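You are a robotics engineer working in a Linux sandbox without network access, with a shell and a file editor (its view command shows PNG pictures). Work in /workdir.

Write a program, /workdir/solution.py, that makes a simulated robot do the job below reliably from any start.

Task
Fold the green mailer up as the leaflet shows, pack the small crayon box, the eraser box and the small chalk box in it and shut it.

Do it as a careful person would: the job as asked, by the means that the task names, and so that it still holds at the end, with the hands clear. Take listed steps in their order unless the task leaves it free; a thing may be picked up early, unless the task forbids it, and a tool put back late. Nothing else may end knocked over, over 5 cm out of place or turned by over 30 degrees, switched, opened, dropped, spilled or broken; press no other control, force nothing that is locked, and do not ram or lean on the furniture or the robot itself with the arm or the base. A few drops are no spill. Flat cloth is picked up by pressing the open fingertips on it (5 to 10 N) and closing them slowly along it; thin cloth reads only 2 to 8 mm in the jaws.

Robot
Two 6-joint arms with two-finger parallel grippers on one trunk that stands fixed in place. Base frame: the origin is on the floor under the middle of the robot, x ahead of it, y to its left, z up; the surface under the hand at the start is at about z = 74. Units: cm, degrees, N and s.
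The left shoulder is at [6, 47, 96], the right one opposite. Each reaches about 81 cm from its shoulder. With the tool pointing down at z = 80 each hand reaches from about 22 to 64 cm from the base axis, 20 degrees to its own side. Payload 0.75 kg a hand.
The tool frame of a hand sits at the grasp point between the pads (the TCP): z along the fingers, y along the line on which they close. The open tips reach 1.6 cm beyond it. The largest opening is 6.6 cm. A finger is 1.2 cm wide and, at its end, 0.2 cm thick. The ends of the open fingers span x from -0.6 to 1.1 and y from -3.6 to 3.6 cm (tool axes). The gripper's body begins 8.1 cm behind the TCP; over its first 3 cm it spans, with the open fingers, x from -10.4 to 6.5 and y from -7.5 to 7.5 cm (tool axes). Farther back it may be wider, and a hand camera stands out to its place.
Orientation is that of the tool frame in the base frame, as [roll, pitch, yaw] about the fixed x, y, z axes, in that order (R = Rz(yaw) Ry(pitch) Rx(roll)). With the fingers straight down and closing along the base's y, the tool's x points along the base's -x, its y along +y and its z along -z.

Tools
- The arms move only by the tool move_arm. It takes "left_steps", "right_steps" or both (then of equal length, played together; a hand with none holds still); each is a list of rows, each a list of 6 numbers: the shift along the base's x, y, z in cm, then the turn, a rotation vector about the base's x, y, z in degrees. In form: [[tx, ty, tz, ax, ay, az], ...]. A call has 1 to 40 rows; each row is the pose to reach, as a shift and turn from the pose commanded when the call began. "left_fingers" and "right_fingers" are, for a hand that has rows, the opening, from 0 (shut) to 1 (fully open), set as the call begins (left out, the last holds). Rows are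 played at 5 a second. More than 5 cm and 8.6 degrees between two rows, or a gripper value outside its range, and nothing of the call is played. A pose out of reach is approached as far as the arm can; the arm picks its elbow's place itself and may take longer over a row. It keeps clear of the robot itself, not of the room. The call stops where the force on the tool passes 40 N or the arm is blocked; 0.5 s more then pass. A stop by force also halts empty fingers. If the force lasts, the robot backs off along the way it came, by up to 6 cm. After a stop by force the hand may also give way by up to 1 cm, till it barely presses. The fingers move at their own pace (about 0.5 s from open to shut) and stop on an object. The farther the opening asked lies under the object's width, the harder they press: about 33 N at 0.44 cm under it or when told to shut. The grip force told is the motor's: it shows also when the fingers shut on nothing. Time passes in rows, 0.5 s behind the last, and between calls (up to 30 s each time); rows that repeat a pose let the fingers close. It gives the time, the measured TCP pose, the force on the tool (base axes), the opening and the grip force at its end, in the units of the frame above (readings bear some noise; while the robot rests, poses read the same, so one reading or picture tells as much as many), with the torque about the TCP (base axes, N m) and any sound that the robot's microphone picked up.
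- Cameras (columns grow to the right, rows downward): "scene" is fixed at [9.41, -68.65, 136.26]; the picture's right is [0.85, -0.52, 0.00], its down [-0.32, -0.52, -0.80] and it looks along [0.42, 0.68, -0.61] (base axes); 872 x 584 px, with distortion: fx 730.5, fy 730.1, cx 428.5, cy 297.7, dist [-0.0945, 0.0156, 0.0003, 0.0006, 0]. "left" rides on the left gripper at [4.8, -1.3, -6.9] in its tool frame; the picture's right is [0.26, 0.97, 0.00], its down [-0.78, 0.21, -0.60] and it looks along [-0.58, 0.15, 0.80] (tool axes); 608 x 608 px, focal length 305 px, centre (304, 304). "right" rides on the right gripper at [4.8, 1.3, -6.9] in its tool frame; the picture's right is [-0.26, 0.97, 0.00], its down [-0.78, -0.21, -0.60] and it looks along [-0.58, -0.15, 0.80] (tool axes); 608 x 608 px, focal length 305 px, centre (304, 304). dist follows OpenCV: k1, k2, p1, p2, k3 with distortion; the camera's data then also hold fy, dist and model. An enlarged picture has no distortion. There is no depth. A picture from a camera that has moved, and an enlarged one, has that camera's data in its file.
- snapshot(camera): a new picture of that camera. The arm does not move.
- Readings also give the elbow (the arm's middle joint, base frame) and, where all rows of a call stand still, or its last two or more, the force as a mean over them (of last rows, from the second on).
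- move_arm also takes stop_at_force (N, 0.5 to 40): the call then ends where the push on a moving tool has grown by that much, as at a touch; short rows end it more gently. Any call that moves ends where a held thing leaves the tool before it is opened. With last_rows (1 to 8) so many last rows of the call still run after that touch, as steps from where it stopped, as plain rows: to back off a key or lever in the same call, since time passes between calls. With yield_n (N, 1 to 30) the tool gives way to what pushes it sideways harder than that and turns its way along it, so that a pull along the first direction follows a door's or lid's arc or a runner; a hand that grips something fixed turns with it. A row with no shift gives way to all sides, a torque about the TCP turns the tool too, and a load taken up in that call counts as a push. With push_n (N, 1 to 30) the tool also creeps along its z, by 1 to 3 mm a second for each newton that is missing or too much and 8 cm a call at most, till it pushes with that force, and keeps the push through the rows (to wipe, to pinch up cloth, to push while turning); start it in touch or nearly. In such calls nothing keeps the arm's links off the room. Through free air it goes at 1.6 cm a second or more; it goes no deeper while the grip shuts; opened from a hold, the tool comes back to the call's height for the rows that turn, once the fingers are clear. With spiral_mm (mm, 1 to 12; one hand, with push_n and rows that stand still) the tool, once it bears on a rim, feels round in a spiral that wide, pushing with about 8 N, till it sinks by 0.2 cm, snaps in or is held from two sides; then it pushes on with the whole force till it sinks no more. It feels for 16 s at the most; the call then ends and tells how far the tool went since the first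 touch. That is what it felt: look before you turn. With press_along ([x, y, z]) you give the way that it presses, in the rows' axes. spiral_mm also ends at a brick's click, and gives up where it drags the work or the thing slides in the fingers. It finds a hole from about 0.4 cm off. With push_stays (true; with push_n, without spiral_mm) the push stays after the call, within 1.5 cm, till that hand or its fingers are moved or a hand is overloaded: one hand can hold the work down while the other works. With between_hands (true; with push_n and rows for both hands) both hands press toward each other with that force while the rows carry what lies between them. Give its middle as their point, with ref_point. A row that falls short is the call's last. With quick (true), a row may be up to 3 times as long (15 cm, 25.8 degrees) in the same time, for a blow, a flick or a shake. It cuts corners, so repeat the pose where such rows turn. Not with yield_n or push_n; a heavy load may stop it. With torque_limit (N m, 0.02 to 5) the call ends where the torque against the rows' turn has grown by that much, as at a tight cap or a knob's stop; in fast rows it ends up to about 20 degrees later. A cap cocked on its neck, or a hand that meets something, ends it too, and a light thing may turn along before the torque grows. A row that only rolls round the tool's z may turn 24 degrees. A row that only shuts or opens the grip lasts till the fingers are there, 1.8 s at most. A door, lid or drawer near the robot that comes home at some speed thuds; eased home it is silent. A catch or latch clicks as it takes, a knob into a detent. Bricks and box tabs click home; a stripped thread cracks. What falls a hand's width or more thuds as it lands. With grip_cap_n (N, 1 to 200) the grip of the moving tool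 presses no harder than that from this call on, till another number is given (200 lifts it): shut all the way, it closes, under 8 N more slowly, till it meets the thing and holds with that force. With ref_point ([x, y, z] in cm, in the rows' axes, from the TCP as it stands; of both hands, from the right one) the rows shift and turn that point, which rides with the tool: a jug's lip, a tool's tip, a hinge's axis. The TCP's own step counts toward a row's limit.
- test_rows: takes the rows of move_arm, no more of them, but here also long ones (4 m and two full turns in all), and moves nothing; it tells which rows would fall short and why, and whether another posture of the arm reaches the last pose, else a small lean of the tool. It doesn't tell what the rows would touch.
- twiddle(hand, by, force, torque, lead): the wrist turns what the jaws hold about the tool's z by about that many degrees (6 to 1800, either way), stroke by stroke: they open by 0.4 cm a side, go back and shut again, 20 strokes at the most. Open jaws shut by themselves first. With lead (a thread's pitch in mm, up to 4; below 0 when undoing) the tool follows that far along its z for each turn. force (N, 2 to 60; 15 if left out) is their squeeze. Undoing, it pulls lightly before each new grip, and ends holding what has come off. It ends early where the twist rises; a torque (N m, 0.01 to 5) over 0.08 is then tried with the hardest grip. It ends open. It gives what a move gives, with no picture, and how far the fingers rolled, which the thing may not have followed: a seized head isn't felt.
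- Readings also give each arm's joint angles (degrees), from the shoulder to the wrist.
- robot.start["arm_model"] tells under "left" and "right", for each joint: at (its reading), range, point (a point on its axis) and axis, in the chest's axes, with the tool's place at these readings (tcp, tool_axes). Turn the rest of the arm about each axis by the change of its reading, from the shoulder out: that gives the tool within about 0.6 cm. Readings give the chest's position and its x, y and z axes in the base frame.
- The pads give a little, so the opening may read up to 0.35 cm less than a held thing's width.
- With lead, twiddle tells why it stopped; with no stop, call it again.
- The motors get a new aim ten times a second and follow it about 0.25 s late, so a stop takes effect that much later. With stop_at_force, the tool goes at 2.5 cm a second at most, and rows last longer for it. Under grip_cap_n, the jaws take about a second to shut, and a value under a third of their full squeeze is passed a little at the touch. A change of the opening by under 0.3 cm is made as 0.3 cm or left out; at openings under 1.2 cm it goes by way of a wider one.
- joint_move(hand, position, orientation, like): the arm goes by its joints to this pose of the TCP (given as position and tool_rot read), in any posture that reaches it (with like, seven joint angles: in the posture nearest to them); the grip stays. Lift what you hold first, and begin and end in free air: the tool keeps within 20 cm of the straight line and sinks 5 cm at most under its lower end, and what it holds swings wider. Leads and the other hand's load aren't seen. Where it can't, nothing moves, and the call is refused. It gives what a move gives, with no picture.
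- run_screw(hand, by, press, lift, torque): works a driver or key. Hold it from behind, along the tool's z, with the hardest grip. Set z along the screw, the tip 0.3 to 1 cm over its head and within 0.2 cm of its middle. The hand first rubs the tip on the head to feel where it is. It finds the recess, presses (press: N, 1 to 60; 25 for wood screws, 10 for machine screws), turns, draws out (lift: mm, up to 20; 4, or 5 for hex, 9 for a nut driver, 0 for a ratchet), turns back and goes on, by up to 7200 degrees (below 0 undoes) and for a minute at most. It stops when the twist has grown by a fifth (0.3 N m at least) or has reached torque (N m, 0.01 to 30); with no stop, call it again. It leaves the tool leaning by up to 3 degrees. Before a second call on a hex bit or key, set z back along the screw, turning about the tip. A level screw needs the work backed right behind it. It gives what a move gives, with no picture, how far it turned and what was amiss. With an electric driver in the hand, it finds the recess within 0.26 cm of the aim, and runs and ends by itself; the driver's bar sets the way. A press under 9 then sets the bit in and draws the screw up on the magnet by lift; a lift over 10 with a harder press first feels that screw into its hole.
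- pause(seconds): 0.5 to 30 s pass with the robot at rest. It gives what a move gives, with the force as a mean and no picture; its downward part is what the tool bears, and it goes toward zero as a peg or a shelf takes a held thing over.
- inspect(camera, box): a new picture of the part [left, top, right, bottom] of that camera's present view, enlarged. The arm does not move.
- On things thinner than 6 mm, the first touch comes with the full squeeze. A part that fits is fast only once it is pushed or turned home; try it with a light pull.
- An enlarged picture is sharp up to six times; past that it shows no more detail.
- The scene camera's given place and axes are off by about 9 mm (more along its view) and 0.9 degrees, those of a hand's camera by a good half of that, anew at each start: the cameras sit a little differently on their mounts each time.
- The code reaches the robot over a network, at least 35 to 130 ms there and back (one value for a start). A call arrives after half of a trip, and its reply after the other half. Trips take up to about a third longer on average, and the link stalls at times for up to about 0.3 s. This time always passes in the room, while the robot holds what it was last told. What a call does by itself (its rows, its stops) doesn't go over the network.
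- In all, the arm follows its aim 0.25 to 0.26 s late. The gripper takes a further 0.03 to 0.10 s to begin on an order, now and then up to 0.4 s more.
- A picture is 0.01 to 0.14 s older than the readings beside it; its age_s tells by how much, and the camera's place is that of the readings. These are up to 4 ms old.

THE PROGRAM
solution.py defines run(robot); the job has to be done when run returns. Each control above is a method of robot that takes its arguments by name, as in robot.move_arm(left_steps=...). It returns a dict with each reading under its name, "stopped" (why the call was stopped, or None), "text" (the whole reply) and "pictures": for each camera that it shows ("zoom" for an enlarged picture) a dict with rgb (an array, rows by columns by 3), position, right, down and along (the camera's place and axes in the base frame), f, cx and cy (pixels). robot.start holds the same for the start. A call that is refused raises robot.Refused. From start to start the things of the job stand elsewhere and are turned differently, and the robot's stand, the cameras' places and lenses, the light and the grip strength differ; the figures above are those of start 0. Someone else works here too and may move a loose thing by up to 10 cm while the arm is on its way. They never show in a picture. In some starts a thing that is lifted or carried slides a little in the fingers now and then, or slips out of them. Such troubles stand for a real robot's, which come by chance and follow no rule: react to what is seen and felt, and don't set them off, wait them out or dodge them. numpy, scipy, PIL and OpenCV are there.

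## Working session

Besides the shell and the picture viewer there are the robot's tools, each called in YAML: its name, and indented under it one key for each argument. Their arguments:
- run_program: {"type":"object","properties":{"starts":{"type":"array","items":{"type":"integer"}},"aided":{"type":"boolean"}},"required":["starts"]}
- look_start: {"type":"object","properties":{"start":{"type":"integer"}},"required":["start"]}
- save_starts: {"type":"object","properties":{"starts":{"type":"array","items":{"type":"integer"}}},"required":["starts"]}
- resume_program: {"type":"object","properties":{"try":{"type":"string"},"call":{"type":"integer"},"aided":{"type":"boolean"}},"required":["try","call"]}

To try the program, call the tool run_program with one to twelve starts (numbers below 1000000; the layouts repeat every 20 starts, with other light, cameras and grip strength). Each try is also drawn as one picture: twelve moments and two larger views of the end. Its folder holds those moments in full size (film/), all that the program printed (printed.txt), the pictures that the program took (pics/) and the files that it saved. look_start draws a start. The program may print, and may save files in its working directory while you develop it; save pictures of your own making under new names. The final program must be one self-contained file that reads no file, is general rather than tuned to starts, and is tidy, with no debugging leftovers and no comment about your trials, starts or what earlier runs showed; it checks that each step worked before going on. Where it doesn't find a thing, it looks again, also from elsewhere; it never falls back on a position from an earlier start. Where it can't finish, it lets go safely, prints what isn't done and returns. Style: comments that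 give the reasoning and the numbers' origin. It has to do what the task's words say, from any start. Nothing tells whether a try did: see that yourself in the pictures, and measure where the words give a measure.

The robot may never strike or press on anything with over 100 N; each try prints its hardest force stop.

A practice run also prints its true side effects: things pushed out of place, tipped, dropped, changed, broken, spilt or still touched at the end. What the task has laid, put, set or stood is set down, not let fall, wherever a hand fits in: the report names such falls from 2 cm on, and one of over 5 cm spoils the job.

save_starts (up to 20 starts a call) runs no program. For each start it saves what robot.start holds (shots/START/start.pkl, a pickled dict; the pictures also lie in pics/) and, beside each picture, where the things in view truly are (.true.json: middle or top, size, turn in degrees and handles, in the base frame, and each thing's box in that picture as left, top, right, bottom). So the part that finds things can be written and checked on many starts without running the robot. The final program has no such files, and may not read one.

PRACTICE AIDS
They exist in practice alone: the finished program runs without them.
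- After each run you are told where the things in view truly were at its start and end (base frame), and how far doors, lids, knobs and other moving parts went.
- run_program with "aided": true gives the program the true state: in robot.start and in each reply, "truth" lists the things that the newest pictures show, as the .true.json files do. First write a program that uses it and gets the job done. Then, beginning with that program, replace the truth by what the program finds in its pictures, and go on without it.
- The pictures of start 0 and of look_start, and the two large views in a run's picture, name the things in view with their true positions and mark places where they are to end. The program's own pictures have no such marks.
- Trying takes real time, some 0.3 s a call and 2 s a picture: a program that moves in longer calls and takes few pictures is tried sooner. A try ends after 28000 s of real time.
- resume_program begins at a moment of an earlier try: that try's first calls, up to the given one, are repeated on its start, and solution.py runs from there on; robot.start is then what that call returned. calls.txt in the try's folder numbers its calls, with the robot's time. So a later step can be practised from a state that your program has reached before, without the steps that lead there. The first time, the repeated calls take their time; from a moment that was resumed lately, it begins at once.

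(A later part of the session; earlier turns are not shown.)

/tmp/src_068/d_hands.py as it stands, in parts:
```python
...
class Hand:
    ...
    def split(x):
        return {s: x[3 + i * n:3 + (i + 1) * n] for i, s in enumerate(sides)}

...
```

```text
truly, at the start (base frame, cm): green mailer middle [41.2, -10.5, 74.1], turned -123.0 degrees; small crayon box middle [38.6, 18.8, 75.2], turned 101.0 degrees; green mailer inside top [41.6, -10.8, 74.3], turned -123.0 degrees; eraser box middle [47.1, 19.9, 75.2], turned 101.0 degrees; small chalk box middle [55.0, 21.0, 75.2], turned 101.0 degrees; supply tray middle [47.1, 19.9, 74.5], turned 98.0 degrees; green mailer right front ear middle [28.4, -15.6, 74.1], turned to -0.0 degrees (shut 90.0, open 0.0); green mailer front wall middle [34.5, -6.1, 74.1], turned to 0.0 degrees (shut 90.0, open 0.0); green mailer right outer wall middle [34.5, -20.8, 74.1], turned to -0.0 degrees (shut 90.0, open 0.0); green mailer right wall top middle [32.7, -23.5, 74.1], turned to -0.0 degrees (shut 90.0, open 0.0); green mailer right inner wall middle [31.0, -26.1, 74.1], turned to -0.0 degrees (shut 90.0, open 0.0); green mailer left front ear middle [40.8, 3.2, 74.1], turned to -0.0 degrees (shut 90.0, open 0.0); green mailer right back ear middle [41.6, -24.3, 74.1], turned to 0.0 degrees (shut 90.0, open 0.0); green mailer back wall middle [48.0, -15.0, 74.1], turned to -0.0 degrees (shut 90.0, open 0.0); green mailer left inner wall middle [51.5, 5.0, 74.1], turned to -0.0 degrees (shut 90.0, open 0.0); green mailer left outer wall middle [48.0, -0.3, 74.1], turned to -0.0 degrees (shut 90.0, open 0.0)
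truly, at the end (base frame, cm): green mailer left wall top middle [31.0, -2.1, 79.9], turned to 93.7 degrees (shut 90.0, open 0.0); green mailer right wall top middle [36.4, -19.3, 79.9], turned to 93.5 degrees (shut 90.0, open 0.0); green mailer left outer wall middle [30.9, -1.7, 77.1], turned to 89.5 degrees (shut 90.0, open 0.0); green mailer right outer wall middle [36.5, -19.6, 77.1], turned to 89.5 degrees (shut 90.0, open 0.0); green mailer left inner wall middle [31.1, -2.4, 77.1], turned to 85.6 degrees (shut 90.0, open 0.0); green mailer left lid wing middle [31.4, -2.9, 77.6], turned to 94.0 degrees (shut 90.0, open 0.0); green mailer right inner wall middle [36.3, -18.9, 77.1], turned to 85.8 degrees (shut 90.0, open 0.0); green mailer right lid wing middle [36.2, -18.4, 77.6], turned to 91.3 degrees (shut 90.0, open 0.0); green mailer lid middle [33.7, -10.6, 79.7], turned to 91.5 degrees (shut 90.0, open 0.0); green mailer back wall middle [38.5, -9.1, 77.1], turned to 91.2 degrees (shut 90.0, open 0.0); green mailer tuck flap middle [29.0, -12.1, 76.9], turned to 88.1 degrees (shut 90.0, open 0.0); green mailer front wall middle [28.7, -12.2, 77.0], turned to 89.3 degrees (shut 90.0, open 0.0); supply tray middle [47.1, 19.9, 74.5], turned 98.0 degrees; day cup middle [56.0, -52.4, 75.5], turned -90.0 degrees; day cup middle [63.0, -50.3, 75.5], turned -90.0 degrees; day cup middle [56.0, -59.7, 75.5], turned -90.0 degrees
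truly, parts that move: green mailer right front ear turns from 90 (shut) to 0 (open) degrees: -0 at the start, -12.8 to 157.1 on the way, 89.4 at the end; green mailer front wall turns from 90 (shut) to 0 (open) degrees: 0 at the start, 0 to 142.6 on the way, 89.3 at the end; green mailer right outer wall turns from 90 (shut) to 0 (open) degrees: -0 at the start, -0 to 90.4 on the way, 89.5 at the end; green mailer right wall top turns from 90 (shut) to 0 (open) degrees: -0 at the start, -0 to 94.4 on the way, 93.5 at the end; green mailer right inner wall turns from 90 (shut) to 0 (open) degrees: -0 at the start, -0 to 109.9 on the way, 85.8 at the end; green mailer left front ear turns from 90 (shut) to 0 (open) degrees: -0 at the start, -12.8 to 153.9 on the way, 89.4 at the end; green mailer right back ear turns from 90 (shut) to 0 (open) degrees: 0 at the start, -21.5 to 136.9 on the way, 89.4 at the end; green mailer back wall turns from 90 (shut) to 0 (open) degrees: -0 at the start, -0.2 to 137.9 on the way, 91.2 at the end
Trouble at 'pack the chalk box': the chalk box is not where it was
The mailer is folded, packed and shut.

start 90: the program ran to its end; ended at 1025 s after 491 calls; force stops 0; side effects: none; picture: runs/088_start90/film.png
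truly, at the start (base frame, cm): green mailer middle [29.8, -20.5, 74.1], turned -75.0 degrees; small crayon box middle [41.5, 9.4, 75.2], turned -133.0 degrees; green mailer inside top [30.2, -20.4, 74.3], turned -75.0 degrees; eraser box middle [35.6, 15.6, 75.2], turned -133.0 degrees; small chalk box middle [30.1, 21.4, 75.2], turned -133.0 degrees; supply tray middle [35.6, 15.6, 74.5], turned -136.0 degrees; green mailer back wall middle [37.7, -18.5, 74.1], turned to -0.0 degrees (shut 90.0, open 0.0); green mailer left back ear middle [34.7, -7.7, 74.1], turned to 0.0 degrees (shut 90.0, open 0.0); green mailer left outer wall middle [26.8, -8.7, 74.1], turned to -0.0 degrees (shut 90.0, open 0.0); green mailer left wall top middle [26.0, -5.5, 74.1], turned to -0.0 degrees (shut 90.0, open 0.0); green mailer left inner wall middle [25.2, -2.5, 74.1], turned to -0.0 degrees (shut 90.0, open 0.0); green mailer left lid wing middle [42.7, -6.5, 74.1], turned to 0.0 degrees (shut 90.0, open 0.0); green mailer front wall middle [22.1, -22.5, 74.1], turned to 0.0 degrees (shut 90.0, open 0.0); green mailer left front ear middle [19.4, -11.6, 74.1], turned to -0.0 degrees (shut 90.0, open 0.0); green mailer lid middle [45.3, -16.5, 74.1], turned to -0.0 degrees (shut 90.0, open 0.0); green mailer right back ear middle [40.3, -29.4, 74.1], turned to 0.0 degrees (shut 90.0, open 0.0)
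truly, at the end (base frame, cm): green mailer right wall top middle [36.4, -19.3, 79.9], turned to 93.7 degrees (shut 90.0, open 0.0); green mailer left wall top middle [30.6, -2.2, 79.9], turned to 93.8 degrees (shut 90.0, open 0.0); green mailer right outer wall middle [36.5, -19.6, 77.1], turned to 89.5 degrees (shut 90.0, open 0.0); green mailer left outer wall middle [30.5, -1.9, 77.1], turned to 89.5 degrees (shut 90.0, open 0.0); green mailer right inner wall middle [36.3, -18.9, 77.1], turned to 85.6 degrees (shut 90.0, open 0.0); green mailer right lid wing middle [36.3, -18.4, 77.6], turned to 91.4 degrees (shut 90.0, open 0.0); green mailer left inner wall middle [30.7, -2.6, 77.1], turned to 85.4 degrees (shut 90.0, open 0.0); green mailer left lid wing middle [31.0, -3.0, 77.6], turned to 93.1 degrees (shut 90.0, open 0.0); supply tray middle [35.6, 15.6, 74.5], turned -136.0 degrees; green mailer lid middle [33.5, -10.7, 79.7], turned to 91.4 degrees (shut 90.0, open 0.0); green mailer tuck flap middle [28.9, -12.3, 76.9], turned to 88.1 degrees (shut 90.0, open 0.0); green mailer front wall middle [28.6, -12.4, 77.0], turned to 89.2 degrees (shut 90.0, open 0.0); green mailer back wall middle [38.3, -9.1, 77.1], turned to 91.2 degrees (shut 90.0, open 0.0); mailer leaflet middle [70.4, -27.1, 87.3], turned -98.0 degrees; day cup middle [48.0, -60.3, 75.5], turned -90.0 degrees; day cup middle [41.0, -62.4, 75.5], turned -90.0 degrees
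truly, parts that move: green mailer back wall turns from 90 (shut) to 0 (open) degrees: -0 at the start, -0.2 to 136.9 on the way, 91.2 at the end; green mailer left back ear turns from 90 (shut) to 0 (open) degrees: 0 at the start, -1.2 to 132.9 on the way, 89.5 at the end; green mailer left outer wall turns from 90 (shut) to 0 (open) degrees: -0 at the start, -0.2 to 90.5 on the way, 89.5 at the end; green mailer left wall top turns from 90 (shut) to 0 (open) degrees: -0 at the start, -0 to 99.5 on the way, 93.8 at the end; green mailer left inner wall turns from 90 (shut) to 0 (open) degrees: -0 at the start, -0 to 110.6 on the way, 85.4 at the end; green mailer left lid wing turns from 90 (shut) to 0 (open) degrees: 0 at the start, 0 to 158.9 on the way, 93.1 at the end; green mailer front wall turns from 90 (shut) to 0 (open) degrees: 0 at the start, 0 to 143.6 on the way, 89.2 at the end; green mailer left front ear turns from 90 (shut) to 0 (open) degrees: -0 at the start, -14.9 to 151.7 on the way, 89.4 at the end
The mailer is folded, packed and shut.

start 91: the program ran to its end; ended at 1033 s after 536 calls; force stops 0; side effects: none; picture: runs/088_start91/film.png
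truly, at the start (base frame, cm): green mailer middle [37.8, -23.2, 74.1], turned -115.0 degrees; small crayon box middle [33.3, 10.4, 75.2], turned 107.0 degrees; green mailer inside top [38.2, -23.4, 74.3], turned -115.0 degrees; eraser box middle [41.7, 12.5, 75.2], turned 107.0 degrees; small chalk box middle [49.4, 14.5, 75.2], turned 107.0 degrees; green mailer back wall middle [45.1, -26.6, 74.1], turned to -0.0 degrees (shut 90.0, open 0.0); supply tray middle [41.7, 12.5, 74.5], turned 104.0 degrees; green mailer lid middle [52.3, -29.9, 74.1], turned to -0.0 degrees (shut 90.0, open 0.0); green mailer right back ear middle [40.3, -36.7, 74.1], turned to 0.0 degrees (shut 90.0, open 0.0); green mailer right lid wing middle [48.0, -39.3, 74.1], turned to 0.0 degrees (shut 90.0, open 0.0); green mailer right outer wall middle [32.7, -34.4, 74.1], turned to -0.0 degrees (shut 90.0, open 0.0); green mailer left back ear middle [49.7, -16.3, 74.1], turned to 0.0 degrees (shut 90.0, open 0.0); green mailer right wall top middle [31.3, -37.3, 74.1], turned to -0.0 degrees (shut 90.0, open 0.0); green mailer left lid wing middle [56.6, -20.6, 74.1], turned to 0.0 degrees (shut 90.0, open 0.0); green mailer tuck flap middle [59.1, -33.1, 74.1], turned to -0.0 degrees (shut 90.0, open 0.0); green mailer front wall middle [30.5, -19.9, 74.1], turned to 0.0 degrees (shut 90.0, open 0.0)
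truly, at the end (base frame, cm): green mailer right wall top middle [36.2, -19.5, 79.9], turned to 93.5 degrees (shut 90.0, open 0.0); green mailer left wall top middle [31.1, -2.1, 79.9], turned to 93.8 degrees (shut 90.0, open 0.0); green mailer right outer wall middle [36.2, -19.8, 77.1], turned to 89.5 degrees (shut 90.0, open 0.0); green mailer left outer wall middle [31.0, -1.8, 77.1], turned to 89.5 degrees (shut 90.0, open 0.0); green mailer right inner wall middle [36.0, -19.1, 77.1], turned to 85.7 degrees (shut 90.0, open 0.0); green mailer left inner wall middle [31.2, -2.5, 77.1], turned to 85.5 degrees (shut 90.0, open 0.0); green mailer right lid wing middle [36.0, -18.5, 77.6], turned to 94.3 degrees (shut 90.0, open 0.0); green mailer left lid wing middle [31.5, -3.0, 77.6], turned to 93.1 degrees (shut 90.0, open 0.0); supply tray middle [41.7, 12.6, 74.5], turned 104.0 degrees; green mailer lid middle [33.7, -10.8, 79.7], turned to 91.5 degrees (shut 90.0, open 0.0); green mailer back wall middle [38.5, -9.4, 77.1], turned to 91.2 degrees (shut 90.0, open 0.0); green mailer tuck flap middle [28.9, -12.2, 76.9], turned to 88.0 degrees (shut 90.0, open 0.0); green mailer front wall middle [28.7, -12.3, 77.0], turned to 89.3 degrees (shut 90.0, open 0.0); day cup middle [46.0, -62.4, 75.5], turned -90.0 degrees; day cup middle [53.0, -60.3, 75.5], turned -90.0 degrees; timer battery middle [61.0, -61.7, 76.9], turned -90.0 degrees
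truly, parts that move: green mailer back wall turns from 90 (shut) to 0 (open) degrees: -0 at the start, -0.1 to 139.5 on the way, 91.2 at the end; green mailer lid turns from 90 (shut) to 0 (open) degrees: -0 at the start, -2.6 to 91.5 on the way, 91.5 at the end; green mailer right back ear turns from 90 (shut) to 0 (open) degrees: 0 at the start, -21.6 to 138.6 on the way, 89.4 at the end; green mailer right lid wing turns from 90 (shut) to 0 (open) degrees: 0 at the start, -0.5 to 163.9 on the way, 94.3 at the end; green mailer right outer wall turns from 90 (shut) to 0 (open) degrees: -0 at the start, -0.1 to 90.5 on the way, 89.5 at the end; green mailer left back ear turns from 90 (shut) to 0 (open) degrees: 0 at the start, -1.1 to 133 on the way, 89.5 at the end; green mailer right wall top turns from 90 (shut) to 0 (open) degrees: -0 at the start, -0 to 96.6 on the way, 93.5 at the end; green mailer left lid wing turns from 90 (shut) to 0 (open) degrees: 0 at the start, 0 to 159.4 on the way, 93.1 at the end
The mailer is folded, packed and shut.

start 98: the program ran to its end; ended at 1020 s after 493 calls; force stops 0; side effects: none; picture: runs/088_start98/film.png
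truly, at the start (base frame, cm): green mailer middle [36.1, -26.6, 74.1], turned -58.0 degrees; small crayon box middle [44.1, 9.0, 75.2], turned -94.0 degrees; green mailer inside top [36.5, -26.3, 74.3], turned -58.0 degrees; eraser box middle [35.6, 10.0, 75.2], turned -94.0 degrees; small chalk box middle [27.6, 10.9, 75.2], turned -94.0 degrees; supply tray middle [35.6, 10.0, 74.5], turned -97.0 degrees; green mailer front wall middle [29.4, -30.8, 74.1], turned to 0.0 degrees (shut 90.0, open 0.0); green mailer right outer wall middle [42.7, -36.9, 74.1], turned to -0.0 degrees (shut 90.0, open 0.0); green mailer right front ear middle [35.5, -40.3, 74.1], turned to -0.0 degrees (shut 90.0, open 0.0); green mailer left inner wall middle [26.2, -10.8, 74.1], turned to -0.0 degrees (shut 90.0, open 0.0); green mailer back wall middle [43.0, -22.2, 74.1], turned to -0.0 degrees (shut 90.0, open 0.0); green mailer right wall top middle [44.4, -39.6, 74.1], turned to -0.0 degrees (shut 90.0, open 0.0); green mailer right back ear middle [48.8, -31.8, 74.1], turned to 0.0 degrees (shut 90.0, open 0.0); green mailer left wall top middle [27.9, -13.5, 74.1], turned to -0.0 degrees (shut 90.0, open 0.0); green mailer left back ear middle [36.8, -12.8, 74.1], turned to 0.0 degrees (shut 90.0, open 0.0); green mailer right inner wall middle [46.1, -42.3, 74.1], turned to -0.0 degrees (shut 90.0, open 0.0)
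truly, at the end (base frame, cm): green mailer right wall top middle [37.1, -19.6, 79.9], turned to 93.8 degrees (shut 90.0, open 0.0); green mailer left wall top middle [31.9, -2.3, 79.9], turned to 93.8 degrees (shut 90.0, open 0.0); supply tray middle [35.6, 10.0, 74.5], turned -97.0 degrees; green mailer right outer wall middle [37.2, -19.9, 77.1], turned to 89.5 degrees (shut 90.0, open 0.0); green mailer left outer wall middle [31.8, -2.0, 77.1], turned to 89.5 degrees (shut 90.0, open 0.0); green mailer right inner wall middle [37.0, -19.2, 77.1], turned to 85.4 degrees (shut 90.0, open 0.0); green mailer right lid wing middle [36.9, -18.6, 77.6], turned to 94.7 degrees (shut 90.0, open 0.0); green mailer left inner wall middle [32.0, -2.7, 77.1], turned to 85.5 degrees (shut 90.0, open 0.0); green mailer left lid wing middle [32.3, -3.3, 77.6], turned to 95.4 degrees (shut 90.0, open 0.0); green mailer lid middle [34.5, -11.0, 79.7], turned to 91.4 degrees (shut 90.0, open 0.0); green mailer tuck flap middle [29.8, -12.4, 76.9], turned to 88.1 degrees (shut 90.0, open 0.0); green mailer front wall middle [29.5, -12.5, 77.0], turned to 89.2 degrees (shut 90.0, open 0.0); green mailer back wall middle [39.4, -9.5, 77.1], turned to 91.2 degrees (shut 90.0, open 0.0); mailer leaflet middle [76.7, -21.5, 87.3], turned -105.0 degrees; day cup middle [53.0, -65.3, 75.5], turned -90.0 degrees; day cup middle [46.0, -67.4, 75.5], turned -90.0 degrees
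truly, parts that move: green mailer front wall turns from 90 (shut) to 0 (open) degrees: 0 at the start, 0 to 143.3 on the way, 89.2 at the end; green mailer right outer wall turns from 90 (shut) to 0 (open) degrees: -0 at the start, -0 to 90.4 on the way, 89.5 at the end; green mailer right front ear turns from 90 (shut) to 0 (open) degrees: -0 at the start, -14.3 to 150 on the way, 89.4 at the end; green mailer left inner wall turns from 90 (shut) to 0 (open) degrees: -0 at the start, -0 to 110.4 on the way, 85.5 at the end; green mailer back wall turns from 90 (shut) to 0 (open) degrees: -0 at the start, -0.1 to 139.4 on the way, 91.2 at the end; green mailer right wall top turns from 90 (shut) to 0 (open) degrees: -0 at the start, -0 to 97.5 on the way, 93.8 at the end; green mailer right back ear turns from 90 (shut) to 0 (open) degrees: 0 at the start, -20.9 to 134.3 on the way, 89.4 at the end; green mailer left wall top turns from 90 (shut) to 0 (open) degrees: -0 at the start, -0 to 99.5 on the way, 93.8 at the end
The mailer is folded, packed and shut.
```

```bash
cd /workdir && cat > dev/ends.py <<'E'
import sys,glob,cv2,numpy as np,re
run=sys.argv[1]; ims=[]
for d in sorted(glob.glob(f'/workdir/runs/{run}_start*'),key=lambda d:int(d.split('start')[1])):
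    fs=sorted(glob.glob(d+'/pics/*_scene.png'),key=lambda f:int(f.split('/')[-1].split('_')[0]))
    def score(f):
        i=cv2.imread(f)[250:480,230:480]; h=cv2.cvtColor(i,cv2.COLOR_BGR2HSV)
        return ((h[...,0]>15)&(h[...,0]<32)&(h[...,1]>150)&(h[...,2]>110)).sum()
    best=max(fs[-7:-2],key=score)
    pair=[cv2.resize(cv2.imread(f)[200:480,220:500],(230,230),interpolation=cv2.INTER_AREA) for f in (best,fs[-1])]
    i=np.hstack(pair); cv2.putText(i,d.split('start')[1],(4,18),0,0.7,(0,255,255),2); ims.append(i)
while len(ims)%4: ims.append(np.zeros_like(ims[0]))
cv2.imwrite('/workdir/pics/m.png',np.vstack([np.hstack(ims[k:k+4]) for k in range(0,len(ims),4)]))
E
python3 dev/ends.py 088
```

```text
(no output)
```

View /workdir/pics/m.png

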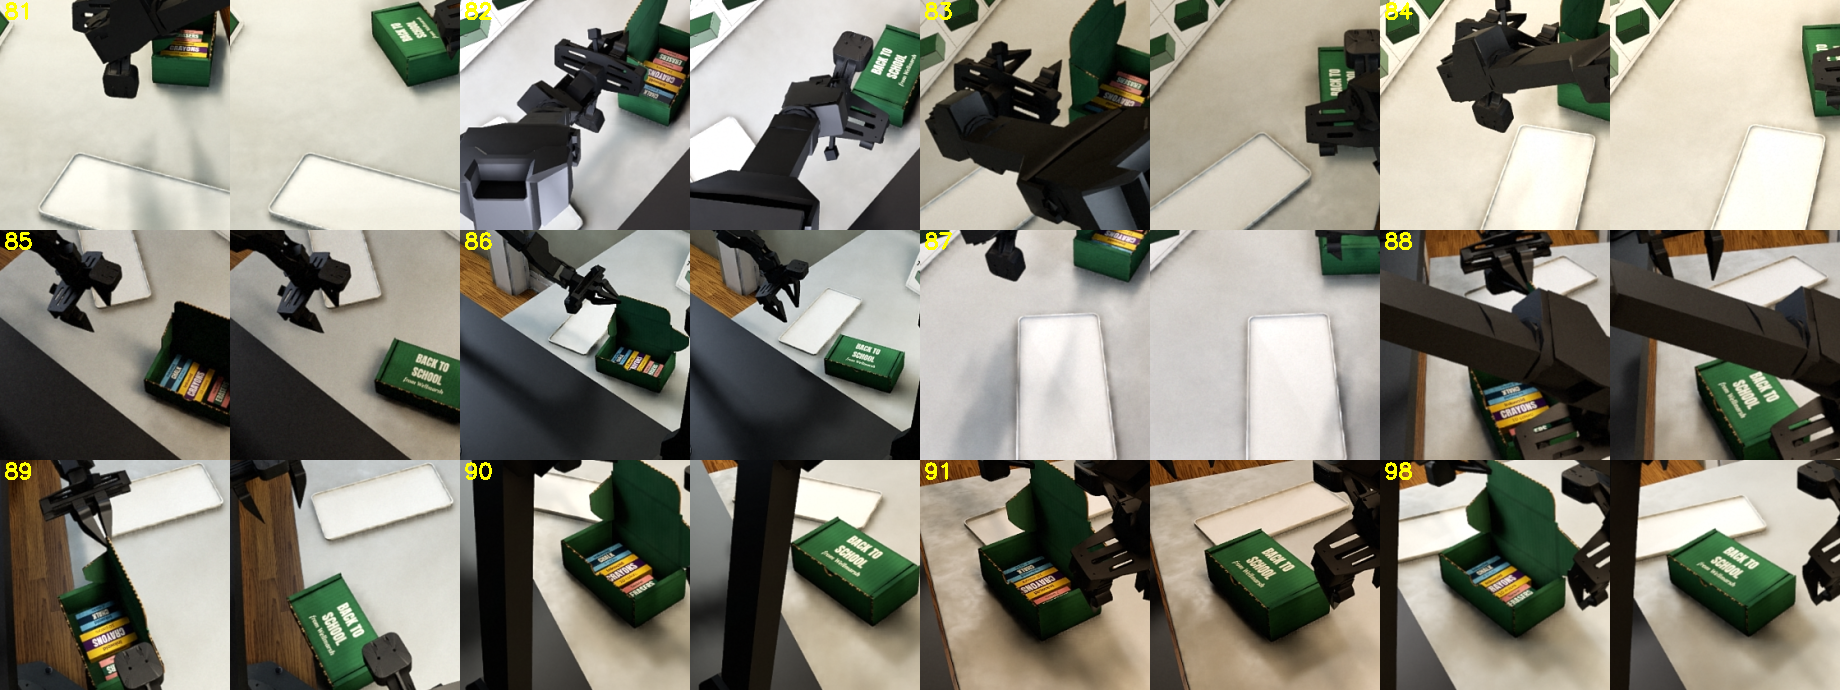

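View /workdir/runs/088_start85/film.png

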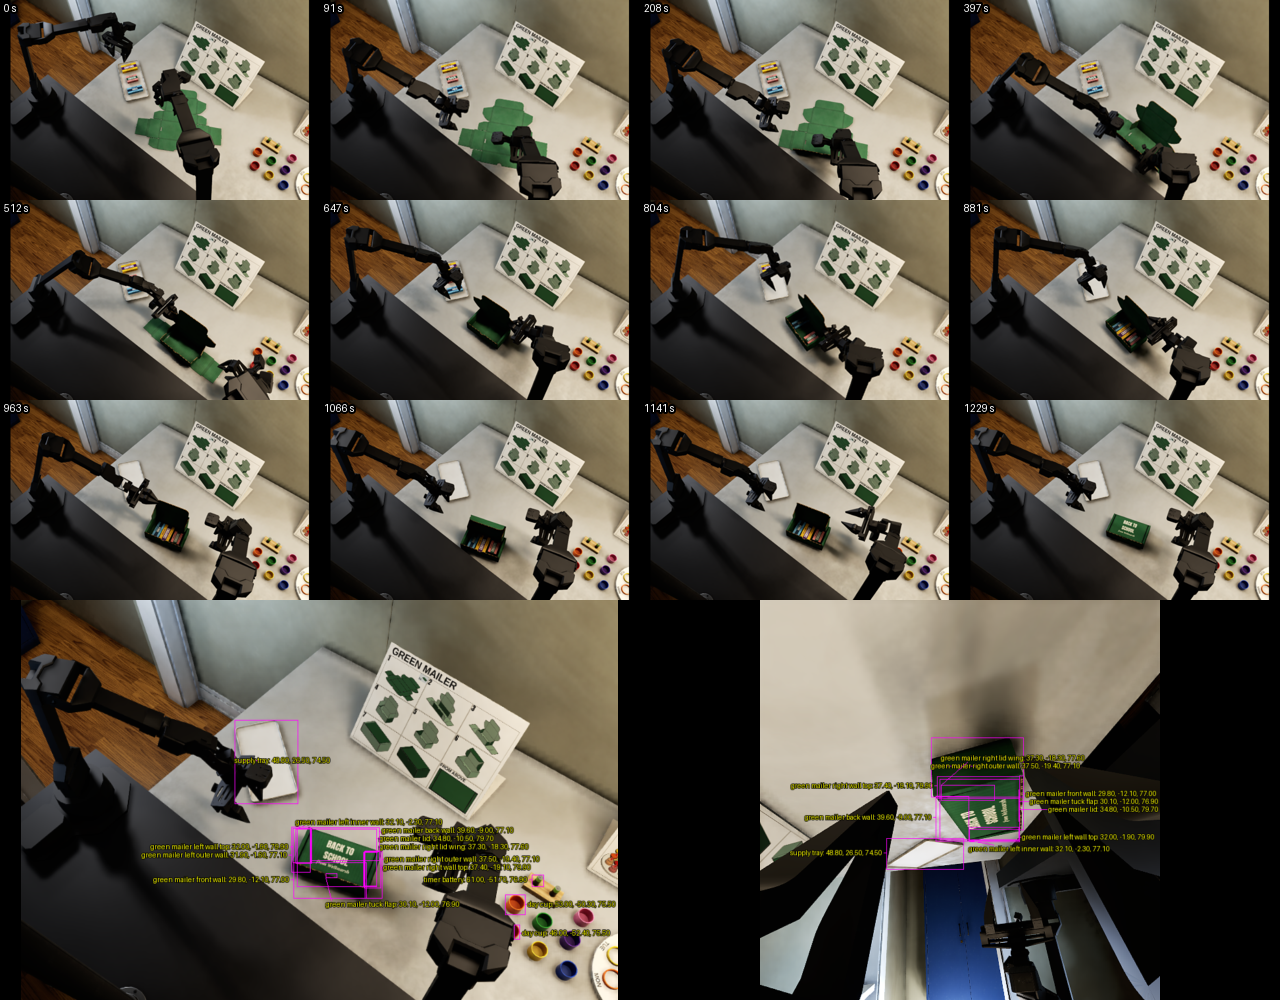

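```bash
cd /workdir && grep -nE "log\(|note\(|stop_here|truth|open\(|pickle|imwrite|aided|trial|start [0-9]|run [0-9]|TODO|debug" solution.py; grep -n "print(" solution.py; cmp solution.py old/solution_088.py && echo same; tail -62 solution.py
```

```text
277:        self.tint = np.log((soft[..., ::2] + 12) / (soft[..., 1:2] + 12))
284:        self.green = np.where(dark[..., 0], np.maximum(self.green, np.log(green / np.maximum(red, blue)) - 0.1), self.green)
1962:            print(f"Trouble at '{name}': {trouble}")
1972:        print("The hands may not be clear:", trouble)
1973:    print("Not done:", "; ".join(name for name, *_ in steps))
1981:    print("The mailer is folded, packed and shut.")
same
            for side in SIDE:
                fold_wing(work, side)
            fold_tuck(work)
    raise Trouble("the lid does not stay shut")


# ----------------------------------------------------------------------------------------------
# The job, in the leaflet's order
# ----------------------------------------------------------------------------------------------


def find_mailer(work):
    work.box = survey(work)


STEPS = [
    ("find the flat mailer", find_mailer),
    ("fold the front wall up", raise_front),
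    ("fold the back wall up", raise_back),
    ("fold the left ears in", fold_ears, "left"),
    ("fold the right ears in", fold_ears, "right"),
    ("roll the right side wall", fold_side, "right"),
    ("roll the left side wall", fold_side, "left"),
    *((f"pack the {item.name}", pack, item) for item in ITEMS),
    ("leave the wings room beside the boxes", make_room),
    ("fold the left wing in", fold_wing, "left"),
    ("fold the right wing in", fold_wing, "right"),
    ("fold the tuck", fold_tuck),
    ("shut the lid", shut_lid),
]


def attempt(work, name, step, *arguments):
    """Each step first looks at what is left of it, so it can be begun again after trouble,
    which includes a picture that gives a fit nothing to work on."""
    for again in range(6):
        try:
            if again and work.box:
                work.recover()
            step(work, *arguments)
            return True
        except (Trouble, ValueError, cv2.error) as trouble:
            print(f"Trouble at '{name}': {trouble}")
    return False


def give_up(work, steps):
    try:
        if work.box:
            work.withdraw()
        work.move({s: hand.tip.shifted(0, 0, max(0, 98 - hand.tip.p[2])) for s, hand in work.hands.items()}, step=2)
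    except Trouble as trouble:
        print("The hands may not be clear:", trouble)
    print("Not done:", "; ".join(name for name, *_ in steps))


def run(robot):
    work = Work(robot)
    for k, step in enumerate(STEPS):
        if not attempt(work, *step):
            return give_up(work, STEPS[k:])
    print("The mailer is folded, packed and shut.")
```

run_program:
  starts: [92,93,94,95,96,97,99,100,111,118,123,130]

```text
start 92: the program ran to its end; ended at 1018 s after 533 calls; force stops 0; side effects: none; picture: runs/089_start92/film.png
truly, at the start (base frame, cm): green mailer middle [31.9, -16.0, 74.1], turned -134.0 degrees; small crayon box middle [36.8, 21.9, 75.2], turned 74.0 degrees; green mailer inside top [32.2, -16.3, 74.3], turned -134.0 degrees; eraser box middle [44.9, 19.0, 75.2], turned 74.0 degrees; small chalk box middle [52.4, 16.4, 75.2], turned 74.0 degrees; green mailer front wall middle [26.1, -10.4, 74.1], turned to 0.0 degrees (shut 90.0, open 0.0); green mailer left outer wall middle [40.3, -7.1, 74.1], turned to -0.0 degrees (shut 90.0, open 0.0); green mailer left front ear middle [33.9, -2.4, 74.1], turned to -0.0 degrees (shut 90.0, open 0.0); green mailer back wall middle [37.7, -21.5, 74.1], turned to -0.0 degrees (shut 90.0, open 0.0); green mailer left wall top middle [42.6, -4.8, 74.1], turned to -0.0 degrees (shut 90.0, open 0.0); green mailer left back ear middle [45.4, -13.3, 74.1], turned to 0.0 degrees (shut 90.0, open 0.0); supply tray middle [44.9, 19.0, 74.5], turned 71.0 degrees; green mailer left inner wall middle [44.7, -2.5, 74.1], turned to -0.0 degrees (shut 90.0, open 0.0); green mailer right outer wall middle [23.4, -24.8, 74.1], turned to -0.0 degrees (shut 90.0, open 0.0); green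 mailer right front ear middle [18.4, -18.6, 74.1], turned to -0.0 degrees (shut 90.0, open 0.0); green mailer right back ear middle [29.8, -29.6, 74.1], turned to 0.0 degrees (shut 90.0, open 0.0)
truly, at the end (base frame, cm): green mailer right wall top middle [37.0, -19.0, 79.9], turned to 93.6 degrees (shut 90.0, open 0.0); green mailer left wall top middle [31.4, -1.9, 79.9], turned to 93.8 degrees (shut 90.0, open 0.0); green mailer right outer wall middle [37.1, -19.4, 77.1], turned to 89.5 degrees (shut 90.0, open 0.0); green mailer left outer wall middle [31.3, -1.6, 77.1], turned to 89.5 degrees (shut 90.0, open 0.0); green mailer right inner wall middle [36.9, -18.7, 77.1], turned to 85.7 degrees (shut 90.0, open 0.0); green mailer left inner wall middle [31.6, -2.3, 77.1], turned to 85.5 degrees (shut 90.0, open 0.0); green mailer right lid wing middle [36.8, -18.0, 77.6], turned to 95.1 degrees (shut 90.0, open 0.0); green mailer left lid wing middle [31.8, -2.7, 77.6], turned to 92.6 degrees (shut 90.0, open 0.0); green mailer lid middle [34.3, -10.5, 79.7], turned to 91.4 degrees (shut 90.0, open 0.0); supply tray middle [44.9, 19.0, 74.5], turned 71.0 degrees; green mailer back wall middle [39.1, -8.9, 77.1], turned to 91.2 degrees (shut 90.0, open 0.0); green mailer tuck flap middle [29.6, -12.0, 76.9], turned to 88.1 degrees (shut 90.0, open 0.0); green mailer front wall middle [29.3, -12.1, 77.0], turned to 89.2 degrees (shut 90.0, open 0.0); day cup middle [48.0, -55.3, 75.5], turned -90.0 degrees; mailer leaflet middle [70.8, -27.5, 87.3], turned -100.0 degrees; day cup middle [41.0, -57.4, 75.5], turned -90.0 degrees
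truly, parts that move: green mailer front wall turns from 90 (shut) to 0 (open) degrees: 0 at the start, 0 to 143 on the way, 89.2 at the end; green mailer left outer wall turns from 90 (shut) to 0 (open) degrees: -0 at the start, -0 to 90.5 on the way, 89.5 at the end; green mailer left front ear turns from 90 (shut) to 0 (open) degrees: -0 at the start, -13.6 to 152.3 on the way, 89.4 at the end; green mailer back wall turns from 90 (shut) to 0 (open) degrees: -0 at the start, -0 to 137.9 on the way, 91.2 at the end; green mailer left wall top turns from 90 (shut) to 0 (open) degrees: -0 at the start, -0.2 to 99.5 on the way, 93.8 at the end; green mailer left back ear turns from 90 (shut) to 0 (open) degrees: 0 at the start, -1.2 to 134.8 on the way, 89.5 at the end; green mailer left inner wall turns from 90 (shut) to 0 (open) degrees: -0 at the start, -0 to 110.4 on the way, 85.5 at the end; green mailer right outer wall turns from 90 (shut) to 0 (open) degrees: -0 at the start, -0.1 to 90.5 on the way, 89.5 at the end
The mailer is folded, packed and shut.

start 93: the program ran to its end; ended at 1036 s after 515 calls; force stops 0; side effects: none; picture: runs/089_start93/film.png
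truly, at the start (base frame, cm): green mailer middle [31.6, -14.7, 74.1], turned -111.0 degrees; small crayon box middle [39.5, 16.8, 75.2], turned 119.0 degrees; green mailer inside top [32.0, -14.8, 74.3], turned -111.0 degrees; eraser box middle [47.3, 20.6, 75.2], turned 119.0 degrees; small chalk box middle [54.5, 24.1, 75.2], turned 119.0 degrees; supply tray middle [47.3, 20.6, 74.5], turned 116.0 degrees; green mailer left outer wall middle [36.0, -3.2, 74.1], turned to -0.0 degrees (shut 90.0, open 0.0); green mailer front wall middle [24.1, -11.9, 74.1], turned to 0.0 degrees (shut 90.0, open 0.0); green mailer left front ear middle [28.2, -1.4, 74.1], turned to -0.0 degrees (shut 90.0, open 0.0); green mailer left back ear middle [43.0, -7.0, 74.1], turned to 0.0 degrees (shut 90.0, open 0.0); green mailer back wall middle [39.2, -17.6, 74.1], turned to -0.0 degrees (shut 90.0, open 0.0); green mailer left wall top middle [37.1, -0.2, 74.1], turned to -0.0 degrees (shut 90.0, open 0.0); green mailer left inner wall middle [38.2, 2.7, 74.1], turned to -0.0 degrees (shut 90.0, open 0.0); green mailer left lid wing middle [50.2, -10.7, 74.1], turned to 0.0 degrees (shut 90.0, open 0.0); green mailer lid middle [46.5, -20.4, 74.1], turned to -0.0 degrees (shut 90.0, open 0.0); green mailer right outer wall middle [27.3, -26.2, 74.1], turned to -0.0 degrees (shut 90.0, open 0.0)
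truly, at the end (base frame, cm): green mailer right wall top middle [36.3, -19.4, 79.9], turned to 93.7 degrees (shut 90.0, open 0.0); green mailer left wall top middle [31.0, -2.1, 79.9], turned to 93.8 degrees (shut 90.0, open 0.0); green mailer right outer wall middle [36.4, -19.7, 77.1], turned to 89.5 degrees (shut 90.0, open 0.0); green mailer left outer wall middle [30.9, -1.8, 77.1], turned to 89.5 degrees (shut 90.0, open 0.0); green mailer right inner wall middle [36.2, -19.0, 77.1], turned to 85.6 degrees (shut 90.0, open 0.0); green mailer right lid wing middle [36.1, -18.3, 77.6], turned to 96.6 degrees (shut 90.0, open 0.0); green mailer left inner wall middle [31.1, -2.5, 77.1], turned to 85.4 degrees (shut 90.0, open 0.0); green mailer left lid wing middle [31.4, -2.9, 77.6], turned to 91.6 degrees (shut 90.0, open 0.0); green mailer lid middle [33.7, -10.7, 79.7], turned to 91.5 degrees (shut 90.0, open 0.0); green mailer back wall middle [38.5, -9.3, 77.1], turned to 91.2 degrees (shut 90.0, open 0.0); green mailer tuck flap middle [29.0, -12.2, 76.9], turned to 88.1 degrees (shut 90.0, open 0.0); green mailer front wall middle [28.7, -12.3, 77.0], turned to 89.3 degrees (shut 90.0, open 0.0); supply tray middle [47.3, 20.6, 74.5], turned 116.0 degrees; day cup middle [46.0, -57.4, 75.5], turned -90.0 degrees; day cup middle [53.0, -55.3, 75.5], turned -90.0 degrees; mailer leaflet middle [73.4, -21.9, 87.3], turned -73.0 degrees
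truly, parts that move: green mailer left outer wall turns from 90 (shut) to 0 (open) degrees: -0 at the start, -0 to 90.5 on the way, 89.5 at the end; green mailer front wall turns from 90 (shut) to 0 (open) degrees: 0 at the start, 0 to 143.9 on the way, 89.3 at the end; green mailer left front ear turns from 90 (shut) to 0 (open) degrees: -0 at the start, -15.9 to 152.6 on the way, 89.4 at the end; green mailer left back ear turns from 90 (shut) to 0 (open) degrees: 0 at the start, -1.1 to 134 on the way, 89.5 at the end; green mailer back wall turns from 90 (shut) to 0 (open) degrees: -0 at the start, -0.1 to 138.9 on the way, 91.2 at the end; green mailer left wall top turns from 90 (shut) to 0 (open) degrees: -0 at the start, -0 to 99.5 on the way, 93.8 at the end; green mailer left inner wall turns from 90 (shut) to 0 (open) degrees: -0 at the start, -0 to 111.1 on the way, 85.4 at the end; green mailer left lid wing turns from 90 (shut) to 0 (open) degrees: 0 at the start, -1.2 to 157.9 on the way, 91.6 at the end
The mailer is folded, packed and shut.

start 94: the program ran to its end; ended at 1076 s after 543 calls; force stops 0; side effects: none; picture: runs/089_start94/film.png
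truly, at the start (base frame, cm): green mailer middle [33.2, -15.7, 74.1], turned -94.0 degrees; small crayon box middle [46.6, 25.6, 75.2], turned 93.0 degrees; green mailer inside top [33.6, -15.7, 74.3], turned -94.0 degrees; eraser box middle [55.2, 25.5, 75.2], turned 93.0 degrees; small chalk box middle [63.2, 25.5, 75.2], turned 93.0 degrees; green mailer left outer wall middle [34.0, -3.5, 74.1], turned to -0.0 degrees (shut 90.0, open 0.0); green mailer front wall middle [25.2, -15.1, 74.1], turned to -0.0 degrees (shut 90.0, open 0.0); green mailer back wall middle [41.2, -16.3, 74.1], turned to -0.0 degrees (shut 90.0, open 0.0); green mailer left inner wall middle [34.5, 2.9, 74.1], turned to -0.0 degrees (shut 90.0, open 0.0); green mailer left front ear middle [26.1, -3.9, 74.1], turned to -0.0 degrees (shut 90.0, open 0.0); green mailer left back ear middle [41.9, -5.0, 74.1], turned to 0.0 degrees (shut 90.0, open 0.0); green mailer left wall top middle [34.3, -0.3, 74.1], turned to -0.0 degrees (shut 90.0, open 0.0); green mailer right outer wall middle [32.3, -27.9, 74.1], turned to -0.0 degrees (shut 90.0, open 0.0); green mailer lid middle [49.1, -16.8, 74.1], turned to -0.0 degrees (shut 90.0, open 0.0); green mailer right front ear middle [24.5, -26.4, 74.1], turned to -0.0 degrees (shut 90.0, open 0.0); green mailer right back ear middle [40.3, -27.5, 74.1], turned to 0.0 degrees (shut 90.0, open 0.0)
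truly, at the end (base frame, cm): green mailer right wall top middle [36.7, -19.4, 79.9], turned to 93.1 degrees (shut 90.0, open 0.0); green mailer left wall top middle [31.4, -2.1, 79.9], turned to 93.4 degrees (shut 90.0, open 0.0); green mailer right outer wall middle [36.7, -19.7, 77.1], turned to 89.5 degrees (shut 90.0, open 0.0); green mailer left outer wall middle [31.3, -1.8, 77.1], turned to 89.5 degrees (shut 90.0, open 0.0); green mailer right inner wall middle [36.5, -19.0, 77.1], turned to 86.2 degrees (shut 90.0, open 0.0); green mailer right lid wing middle [36.5, -18.3, 77.6], turned to 95.8 degrees (shut 90.0, open 0.0); green mailer left inner wall middle [31.5, -2.4, 77.1], turned to 85.8 degrees (shut 90.0, open 0.0); green mailer left lid wing middle [31.8, -3.1, 77.6], turned to 96.8 degrees (shut 90.0, open 0.0); green mailer lid middle [34.1, -10.7, 79.7], turned to 91.5 degrees (shut 90.0, open 0.0); green mailer back wall middle [38.9, -9.2, 77.1], turned to 91.2 degrees (shut 90.0, open 0.0); green mailer tuck flap middle [29.4, -12.1, 76.9], turned to 88.0 degrees (shut 90.0, open 0.0); green mailer front wall middle [29.1, -12.2, 77.0], turned to 89.3 degrees (shut 90.0, open 0.0); day cup middle [51.0, -52.4, 75.5], turned -90.0 degrees; day cup middle [58.0, -50.3, 75.5], turned -90.0 degrees; day cup middle [51.0, -59.7, 75.5], turned -90.0 degrees; day cup middle [58.0, -57.5, 75.5], turned -90.0 degrees
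truly, parts that move: green mailer left outer wall turns from 90 (shut) to 0 (open) degrees: -0 at the start, -0.1 to 90.5 on the way, 89.5 at the end; green mailer front wall turns from 90 (shut) to 0 (open) degrees: -0 at the start, -0 to 142.5 on the way, 89.3 at the end; green mailer back wall turns from 90 (shut) to 0 (open) degrees: -0 at the start, -0.1 to 138.3 on the way, 91.2 at the end; green mailer left inner wall turns from 90 (shut) to 0 (open) degrees: -0 at the start, -0 to 110.3 on the way, 85.8 at the end; green mailer left front ear turns from 90 (shut) to 0 (open) degrees: -0 at the start, -12.7 to 151.7 on the way, 89.4 at the end; green mailer left back ear turns from 90 (shut) to 0 (open) degrees: 0 at the start, -1.1 to 132.8 on the way, 89.4 at the end; green mailer left wall top turns from 90 (shut) to 0 (open) degrees: -0 at the start, -0 to 99.5 on the way, 93.4 at the end; green mailer right outer wall turns from 90 (shut) to 0 (open) degrees: -0 at the start, -0.1 to 90.5 on the way, 89.5 at the end
Trouble at 'fold the left wing in': the left wing does not stay in
The mailer is folded, packed and shut.

start 95: the program ran to its end; ended at 1037 s after 539 calls; force stops 0; side effects: none; picture: runs/089_start95/film.png
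truly, at the start (base frame, cm): green mailer middle [39.8, -17.1, 74.1], turned -116.0 degrees; small crayon box middle [34.6, 22.8, 75.2], turned 91.0 degrees; green mailer inside top [40.2, -17.3, 74.3], turned -116.0 degrees; eraser box middle [43.2, 22.6, 75.2], turned 91.0 degrees; small chalk box middle [51.2, 22.4, 75.2], turned 91.0 degrees; supply tray middle [43.2, 22.6, 74.5], turned 88.0 degrees; green mailer left inner wall middle [48.1, -0.4, 74.1], turned to -0.0 degrees (shut 90.0, open 0.0); green mailer left front ear middle [37.7, -3.6, 74.1], turned to -0.0 degrees (shut 90.0, open 0.0); green mailer front wall middle [32.6, -13.6, 74.1], turned to 0.0 degrees (shut 90.0, open 0.0); green mailer left wall top middle [46.7, -3.3, 74.1], turned to -0.0 degrees (shut 90.0, open 0.0); green mailer right front ear middle [27.7, -23.7, 74.1], turned to -0.0 degrees (shut 90.0, open 0.0); green mailer left outer wall middle [45.3, -6.2, 74.1], turned to -0.0 degrees (shut 90.0, open 0.0); green mailer right outer wall middle [34.4, -28.1, 74.1], turned to -0.0 degrees (shut 90.0, open 0.0); green mailer right wall top middle [32.9, -31.0, 74.1], turned to -0.0 degrees (shut 90.0, open 0.0); green mailer back wall middle [47.0, -20.7, 74.1], turned to -0.0 degrees (shut 90.0, open 0.0); green mailer left back ear middle [51.9, -10.6, 74.1], turned to 0.0 degrees (shut 90.0, open 0.0)
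truly, at the end (base frame, cm): green mailer right wall top middle [36.2, -19.9, 79.9], turned to 93.4 degrees (shut 90.0, open 0.0); green mailer left wall top middle [31.2, -2.5, 79.9], turned to 93.9 degrees (shut 90.0, open 0.0); green mailer right outer wall middle [36.3, -20.2, 77.1], turned to 89.5 degrees (shut 90.0, open 0.0); green mailer left outer wall middle [31.1, -2.2, 77.1], turned to 89.5 degrees (shut 90.0, open 0.0); green mailer right inner wall middle [36.1, -19.5, 77.1], turned to 85.9 degrees (shut 90.0, open 0.0); green mailer right lid wing middle [36.0, -18.9, 77.6], turned to 95.1 degrees (shut 90.0, open 0.0); green mailer left inner wall middle [31.3, -2.9, 77.1], turned to 85.4 degrees (shut 90.0, open 0.0); green mailer left lid wing middle [31.5, -3.4, 77.6], turned to 91.6 degrees (shut 90.0, open 0.0); green mailer lid middle [33.7, -11.2, 79.7], turned to 91.5 degrees (shut 90.0, open 0.0); green mailer back wall middle [38.6, -9.8, 77.1], turned to 91.2 degrees (shut 90.0, open 0.0); supply tray middle [43.2, 22.6, 74.5], turned 88.0 degrees; green mailer front wall middle [28.7, -12.7, 77.0], turned to 89.3 degrees (shut 90.0, open 0.0); day cup middle [51.0, -52.4, 75.5], turned -90.0 degrees; day cup middle [58.0, -50.3, 75.5], turned -90.0 degrees; day cup middle [51.0, -59.7, 75.5], turned -90.0 degrees; day cup middle [58.0, -57.5, 75.5], turned -90.0 degrees
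truly, parts that move: green mailer left inner wall turns from 90 (shut) to 0 (open) degrees: -0 at the start, -0.1 to 110.5 on the way, 85.4 at the end; green mailer left front ear turns from 90 (shut) to 0 (open) degrees: -0 at the start, -14.3 to 149.4 on the way, 89.4 at the end; green mailer front wall turns from 90 (shut) to 0 (open) degrees: 0 at the start, 0 to 143.3 on the way, 89.3 at the end; green mailer left wall top turns from 90 (shut) to 0 (open) degrees: -0 at the start, -0 to 99.4 on the way, 93.9 at the end; green mailer right front ear turns from 90 (shut) to 0 (open) degrees: -0 at the start, -14.3 to 144.5 on the way, 89.4 at the end; green mailer left outer wall turns from 90 (shut) to 0 (open) degrees: -0 at the start, -0 to 90.4 on the way, 89.5 at the end; green mailer right outer wall turns from 90 (shut) to 0 (open) degrees: -0 at the start, -0 to 90.5 on the way, 89.5 at the end; green mailer right wall top turns from 90 (shut) to 0 (open) degrees: -0 at the start, -0 to 94.2 on the way, 93.4 at the end
Trouble at 'pack the chalk box': the chalk box is not where it was
The mailer is folded, packed and shut.

start 96: the program ran to its end; ended at 1088 s after 539 calls; force stops 0; side effects: none; picture: runs/089_start96/film.png
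truly, at the start (base frame, cm): green mailer middle [34.5, -13.4, 74.1], turned -51.0 degrees; small crayon box middle [35.4, 15.9, 75.2], turned 131.0 degrees; green mailer inside top [34.9, -13.1, 74.3], turned -51.0 degrees; eraser box middle [42.1, 21.3, 75.2], turned 131.0 degrees; small chalk box middle [48.4, 26.3, 75.2], turned 131.0 degrees; green mailer back wall middle [40.9, -8.4, 74.1], turned to -0.0 degrees (shut 90.0, open 0.0); supply tray middle [42.1, 21.3, 74.5], turned 128.0 degrees; green mailer left outer wall middle [26.9, -3.8, 74.1], turned to -0.0 degrees (shut 90.0, open 0.0); green mailer front wall middle [28.3, -18.4, 74.1], turned to 0.0 degrees (shut 90.0, open 0.0); green mailer left back ear middle [33.7, 0.3, 74.1], turned to 0.0 degrees (shut 90.0, open 0.0); green mailer left front ear middle [21.4, -9.5, 74.1], turned to -0.0 degrees (shut 90.0, open 0.0); green mailer left wall top middle [24.9, -1.3, 74.1], turned to -0.0 degrees (shut 90.0, open 0.0); green mailer lid middle [47.0, -3.5, 74.1], turned to -0.0 degrees (shut 90.0, open 0.0); green mailer right outer wall middle [42.2, -23.0, 74.1], turned to -0.0 degrees (shut 90.0, open 0.0); green mailer right back ear middle [47.7, -17.3, 74.1], turned to 0.0 degrees (shut 90.0, open 0.0); green mailer left inner wall middle [22.9, 1.2, 74.1], turned to -0.0 degrees (shut 90.0, open 0.0)
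truly, at the end (base frame, cm): green mailer left wall top middle [32.0, -1.3, 79.9], turned to 93.5 degrees (shut 90.0, open 0.0); green mailer right wall top middle [36.8, -18.7, 79.9], turned to 92.8 degrees (shut 90.0, open 0.0); green mailer left outer wall middle [31.9, -1.0, 77.1], turned to 89.5 degrees (shut 90.0, open 0.0); green mailer right outer wall middle [36.9, -19.1, 77.1], turned to 89.5 degrees (shut 90.0, open 0.0); green mailer left inner wall middle [32.1, -1.7, 77.1], turned to 85.8 degrees (shut 90.0, open 0.0); green mailer right inner wall middle [36.7, -18.4, 77.1], turned to 86.5 degrees (shut 90.0, open 0.0); green mailer left lid wing middle [32.4, -2.4, 77.6], turned to 98.1 degrees (shut 90.0, open 0.0); green mailer right lid wing middle [36.6, -17.8, 77.6], turned to 93.0 degrees (shut 90.0, open 0.0); supply tray middle [42.1, 21.3, 74.5], turned 128.0 degrees; green mailer lid middle [34.4, -10.0, 79.7], turned to 91.4 degrees (shut 90.0, open 0.0); green mailer tuck flap middle [29.7, -11.3, 76.9], turned to 88.1 degrees (shut 90.0, open 0.0); green mailer front wall middle [29.4, -11.4, 77.0], turned to 89.2 degrees (shut 90.0, open 0.0); green mailer back wall middle [39.3, -8.7, 77.1], turned to 91.2 degrees (shut 90.0, open 0.0); day cup middle [46.0, -57.4, 75.5], turned -90.0 degrees; day cup middle [53.0, -55.3, 75.5], turned -90.0 degrees; timer battery middle [61.0, -56.7, 76.9], turned -90.0 degrees
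truly, parts that move: green mailer back wall turns from 90 (shut) to 0 (open) degrees: -0 at the start, -0.1 to 139.3 on the way, 91.2 at the end; green mailer left outer wall turns from 90 (shut) to 0 (open) degrees: -0 at the start, -0 to 90.5 on the way, 89.5 at the end; green mailer front wall turns from 90 (shut) to 0 (open) degrees: 0 at the start, 0 to 142.6 on the way, 89.2 at the end; green mailer left back ear turns from 90 (shut) to 0 (open) degrees: 0 at the start, -1.2 to 134.4 on the way, 89.5 at the end; green mailer left front ear turns from 90 (shut) to 0 (open) degrees: -0 at the start, -12.9 to 151.6 on the way, 89.4 at the end; green mailer left wall top turns from 90 (shut) to 0 (open) degrees: -0 at the start, -0 to 99.5 on the way, 93.5 at the end; green mailer lid turns from 90 (shut) to 0 (open) degrees: -0 at the start, -3.7 to 91.5 on the way, 91.4 at the end; green mailer right outer wall turns from 90 (shut) to 0 (open) degrees: -0 at the start, -0 to 90.5 on the way, 89.5 at the end
Trouble at 'fold the left wing in': the mailer does not look as it should
The mailer is folded, packed and shut.

start 97: the program ran to its end; ended at 1067 s after 555 calls; force stops 0; side effects: none; picture: runs/089_start97/film.png
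truly, at the start (base frame, cm): green mailer middle [37.8, -14.5, 74.1], turned -95.0 degrees; small crayon box middle [51.7, 22.6, 75.2], turned -80.0 degrees; green mailer inside top [38.2, -14.5, 74.3], turned -95.0 degrees; eraser box middle [43.1, 21.5, 75.2], turned -80.0 degrees; small chalk box middle [35.2, 20.5, 75.2], turned -80.0 degrees; green mailer front wall middle [29.8, -13.7, 74.1], turned to 0.0 degrees (shut 90.0, open 0.0); green mailer left front ear middle [30.9, -2.6, 74.1], turned to -0.0 degrees (shut 90.0, open 0.0); green mailer left outer wall middle [38.9, -2.2, 74.1], turned to -0.0 degrees (shut 90.0, open 0.0); green mailer left wall top middle [39.2, 1.0, 74.1], turned to -0.0 degrees (shut 90.0, open 0.0); green mailer back wall middle [45.9, -15.2, 74.1], turned to -0.0 degrees (shut 90.0, open 0.0); green mailer left back ear middle [46.7, -4.0, 74.1], turned to 0.0 degrees (shut 90.0, open 0.0); green mailer right front ear middle [28.9, -24.9, 74.1], turned to -0.0 degrees (shut 90.0, open 0.0); green mailer left inner wall middle [39.5, 4.1, 74.1], turned to -0.0 degrees (shut 90.0, open 0.0); green mailer right outer wall middle [36.7, -26.7, 74.1], turned to -0.0 degrees (shut 90.0, open 0.0); green mailer right back ear middle [44.7, -26.3, 74.1], turned to 0.0 degrees (shut 90.0, open 0.0); green mailer right wall top middle [36.4, -29.9, 74.1], turned to -0.0 degrees (shut 90.0, open 0.0)
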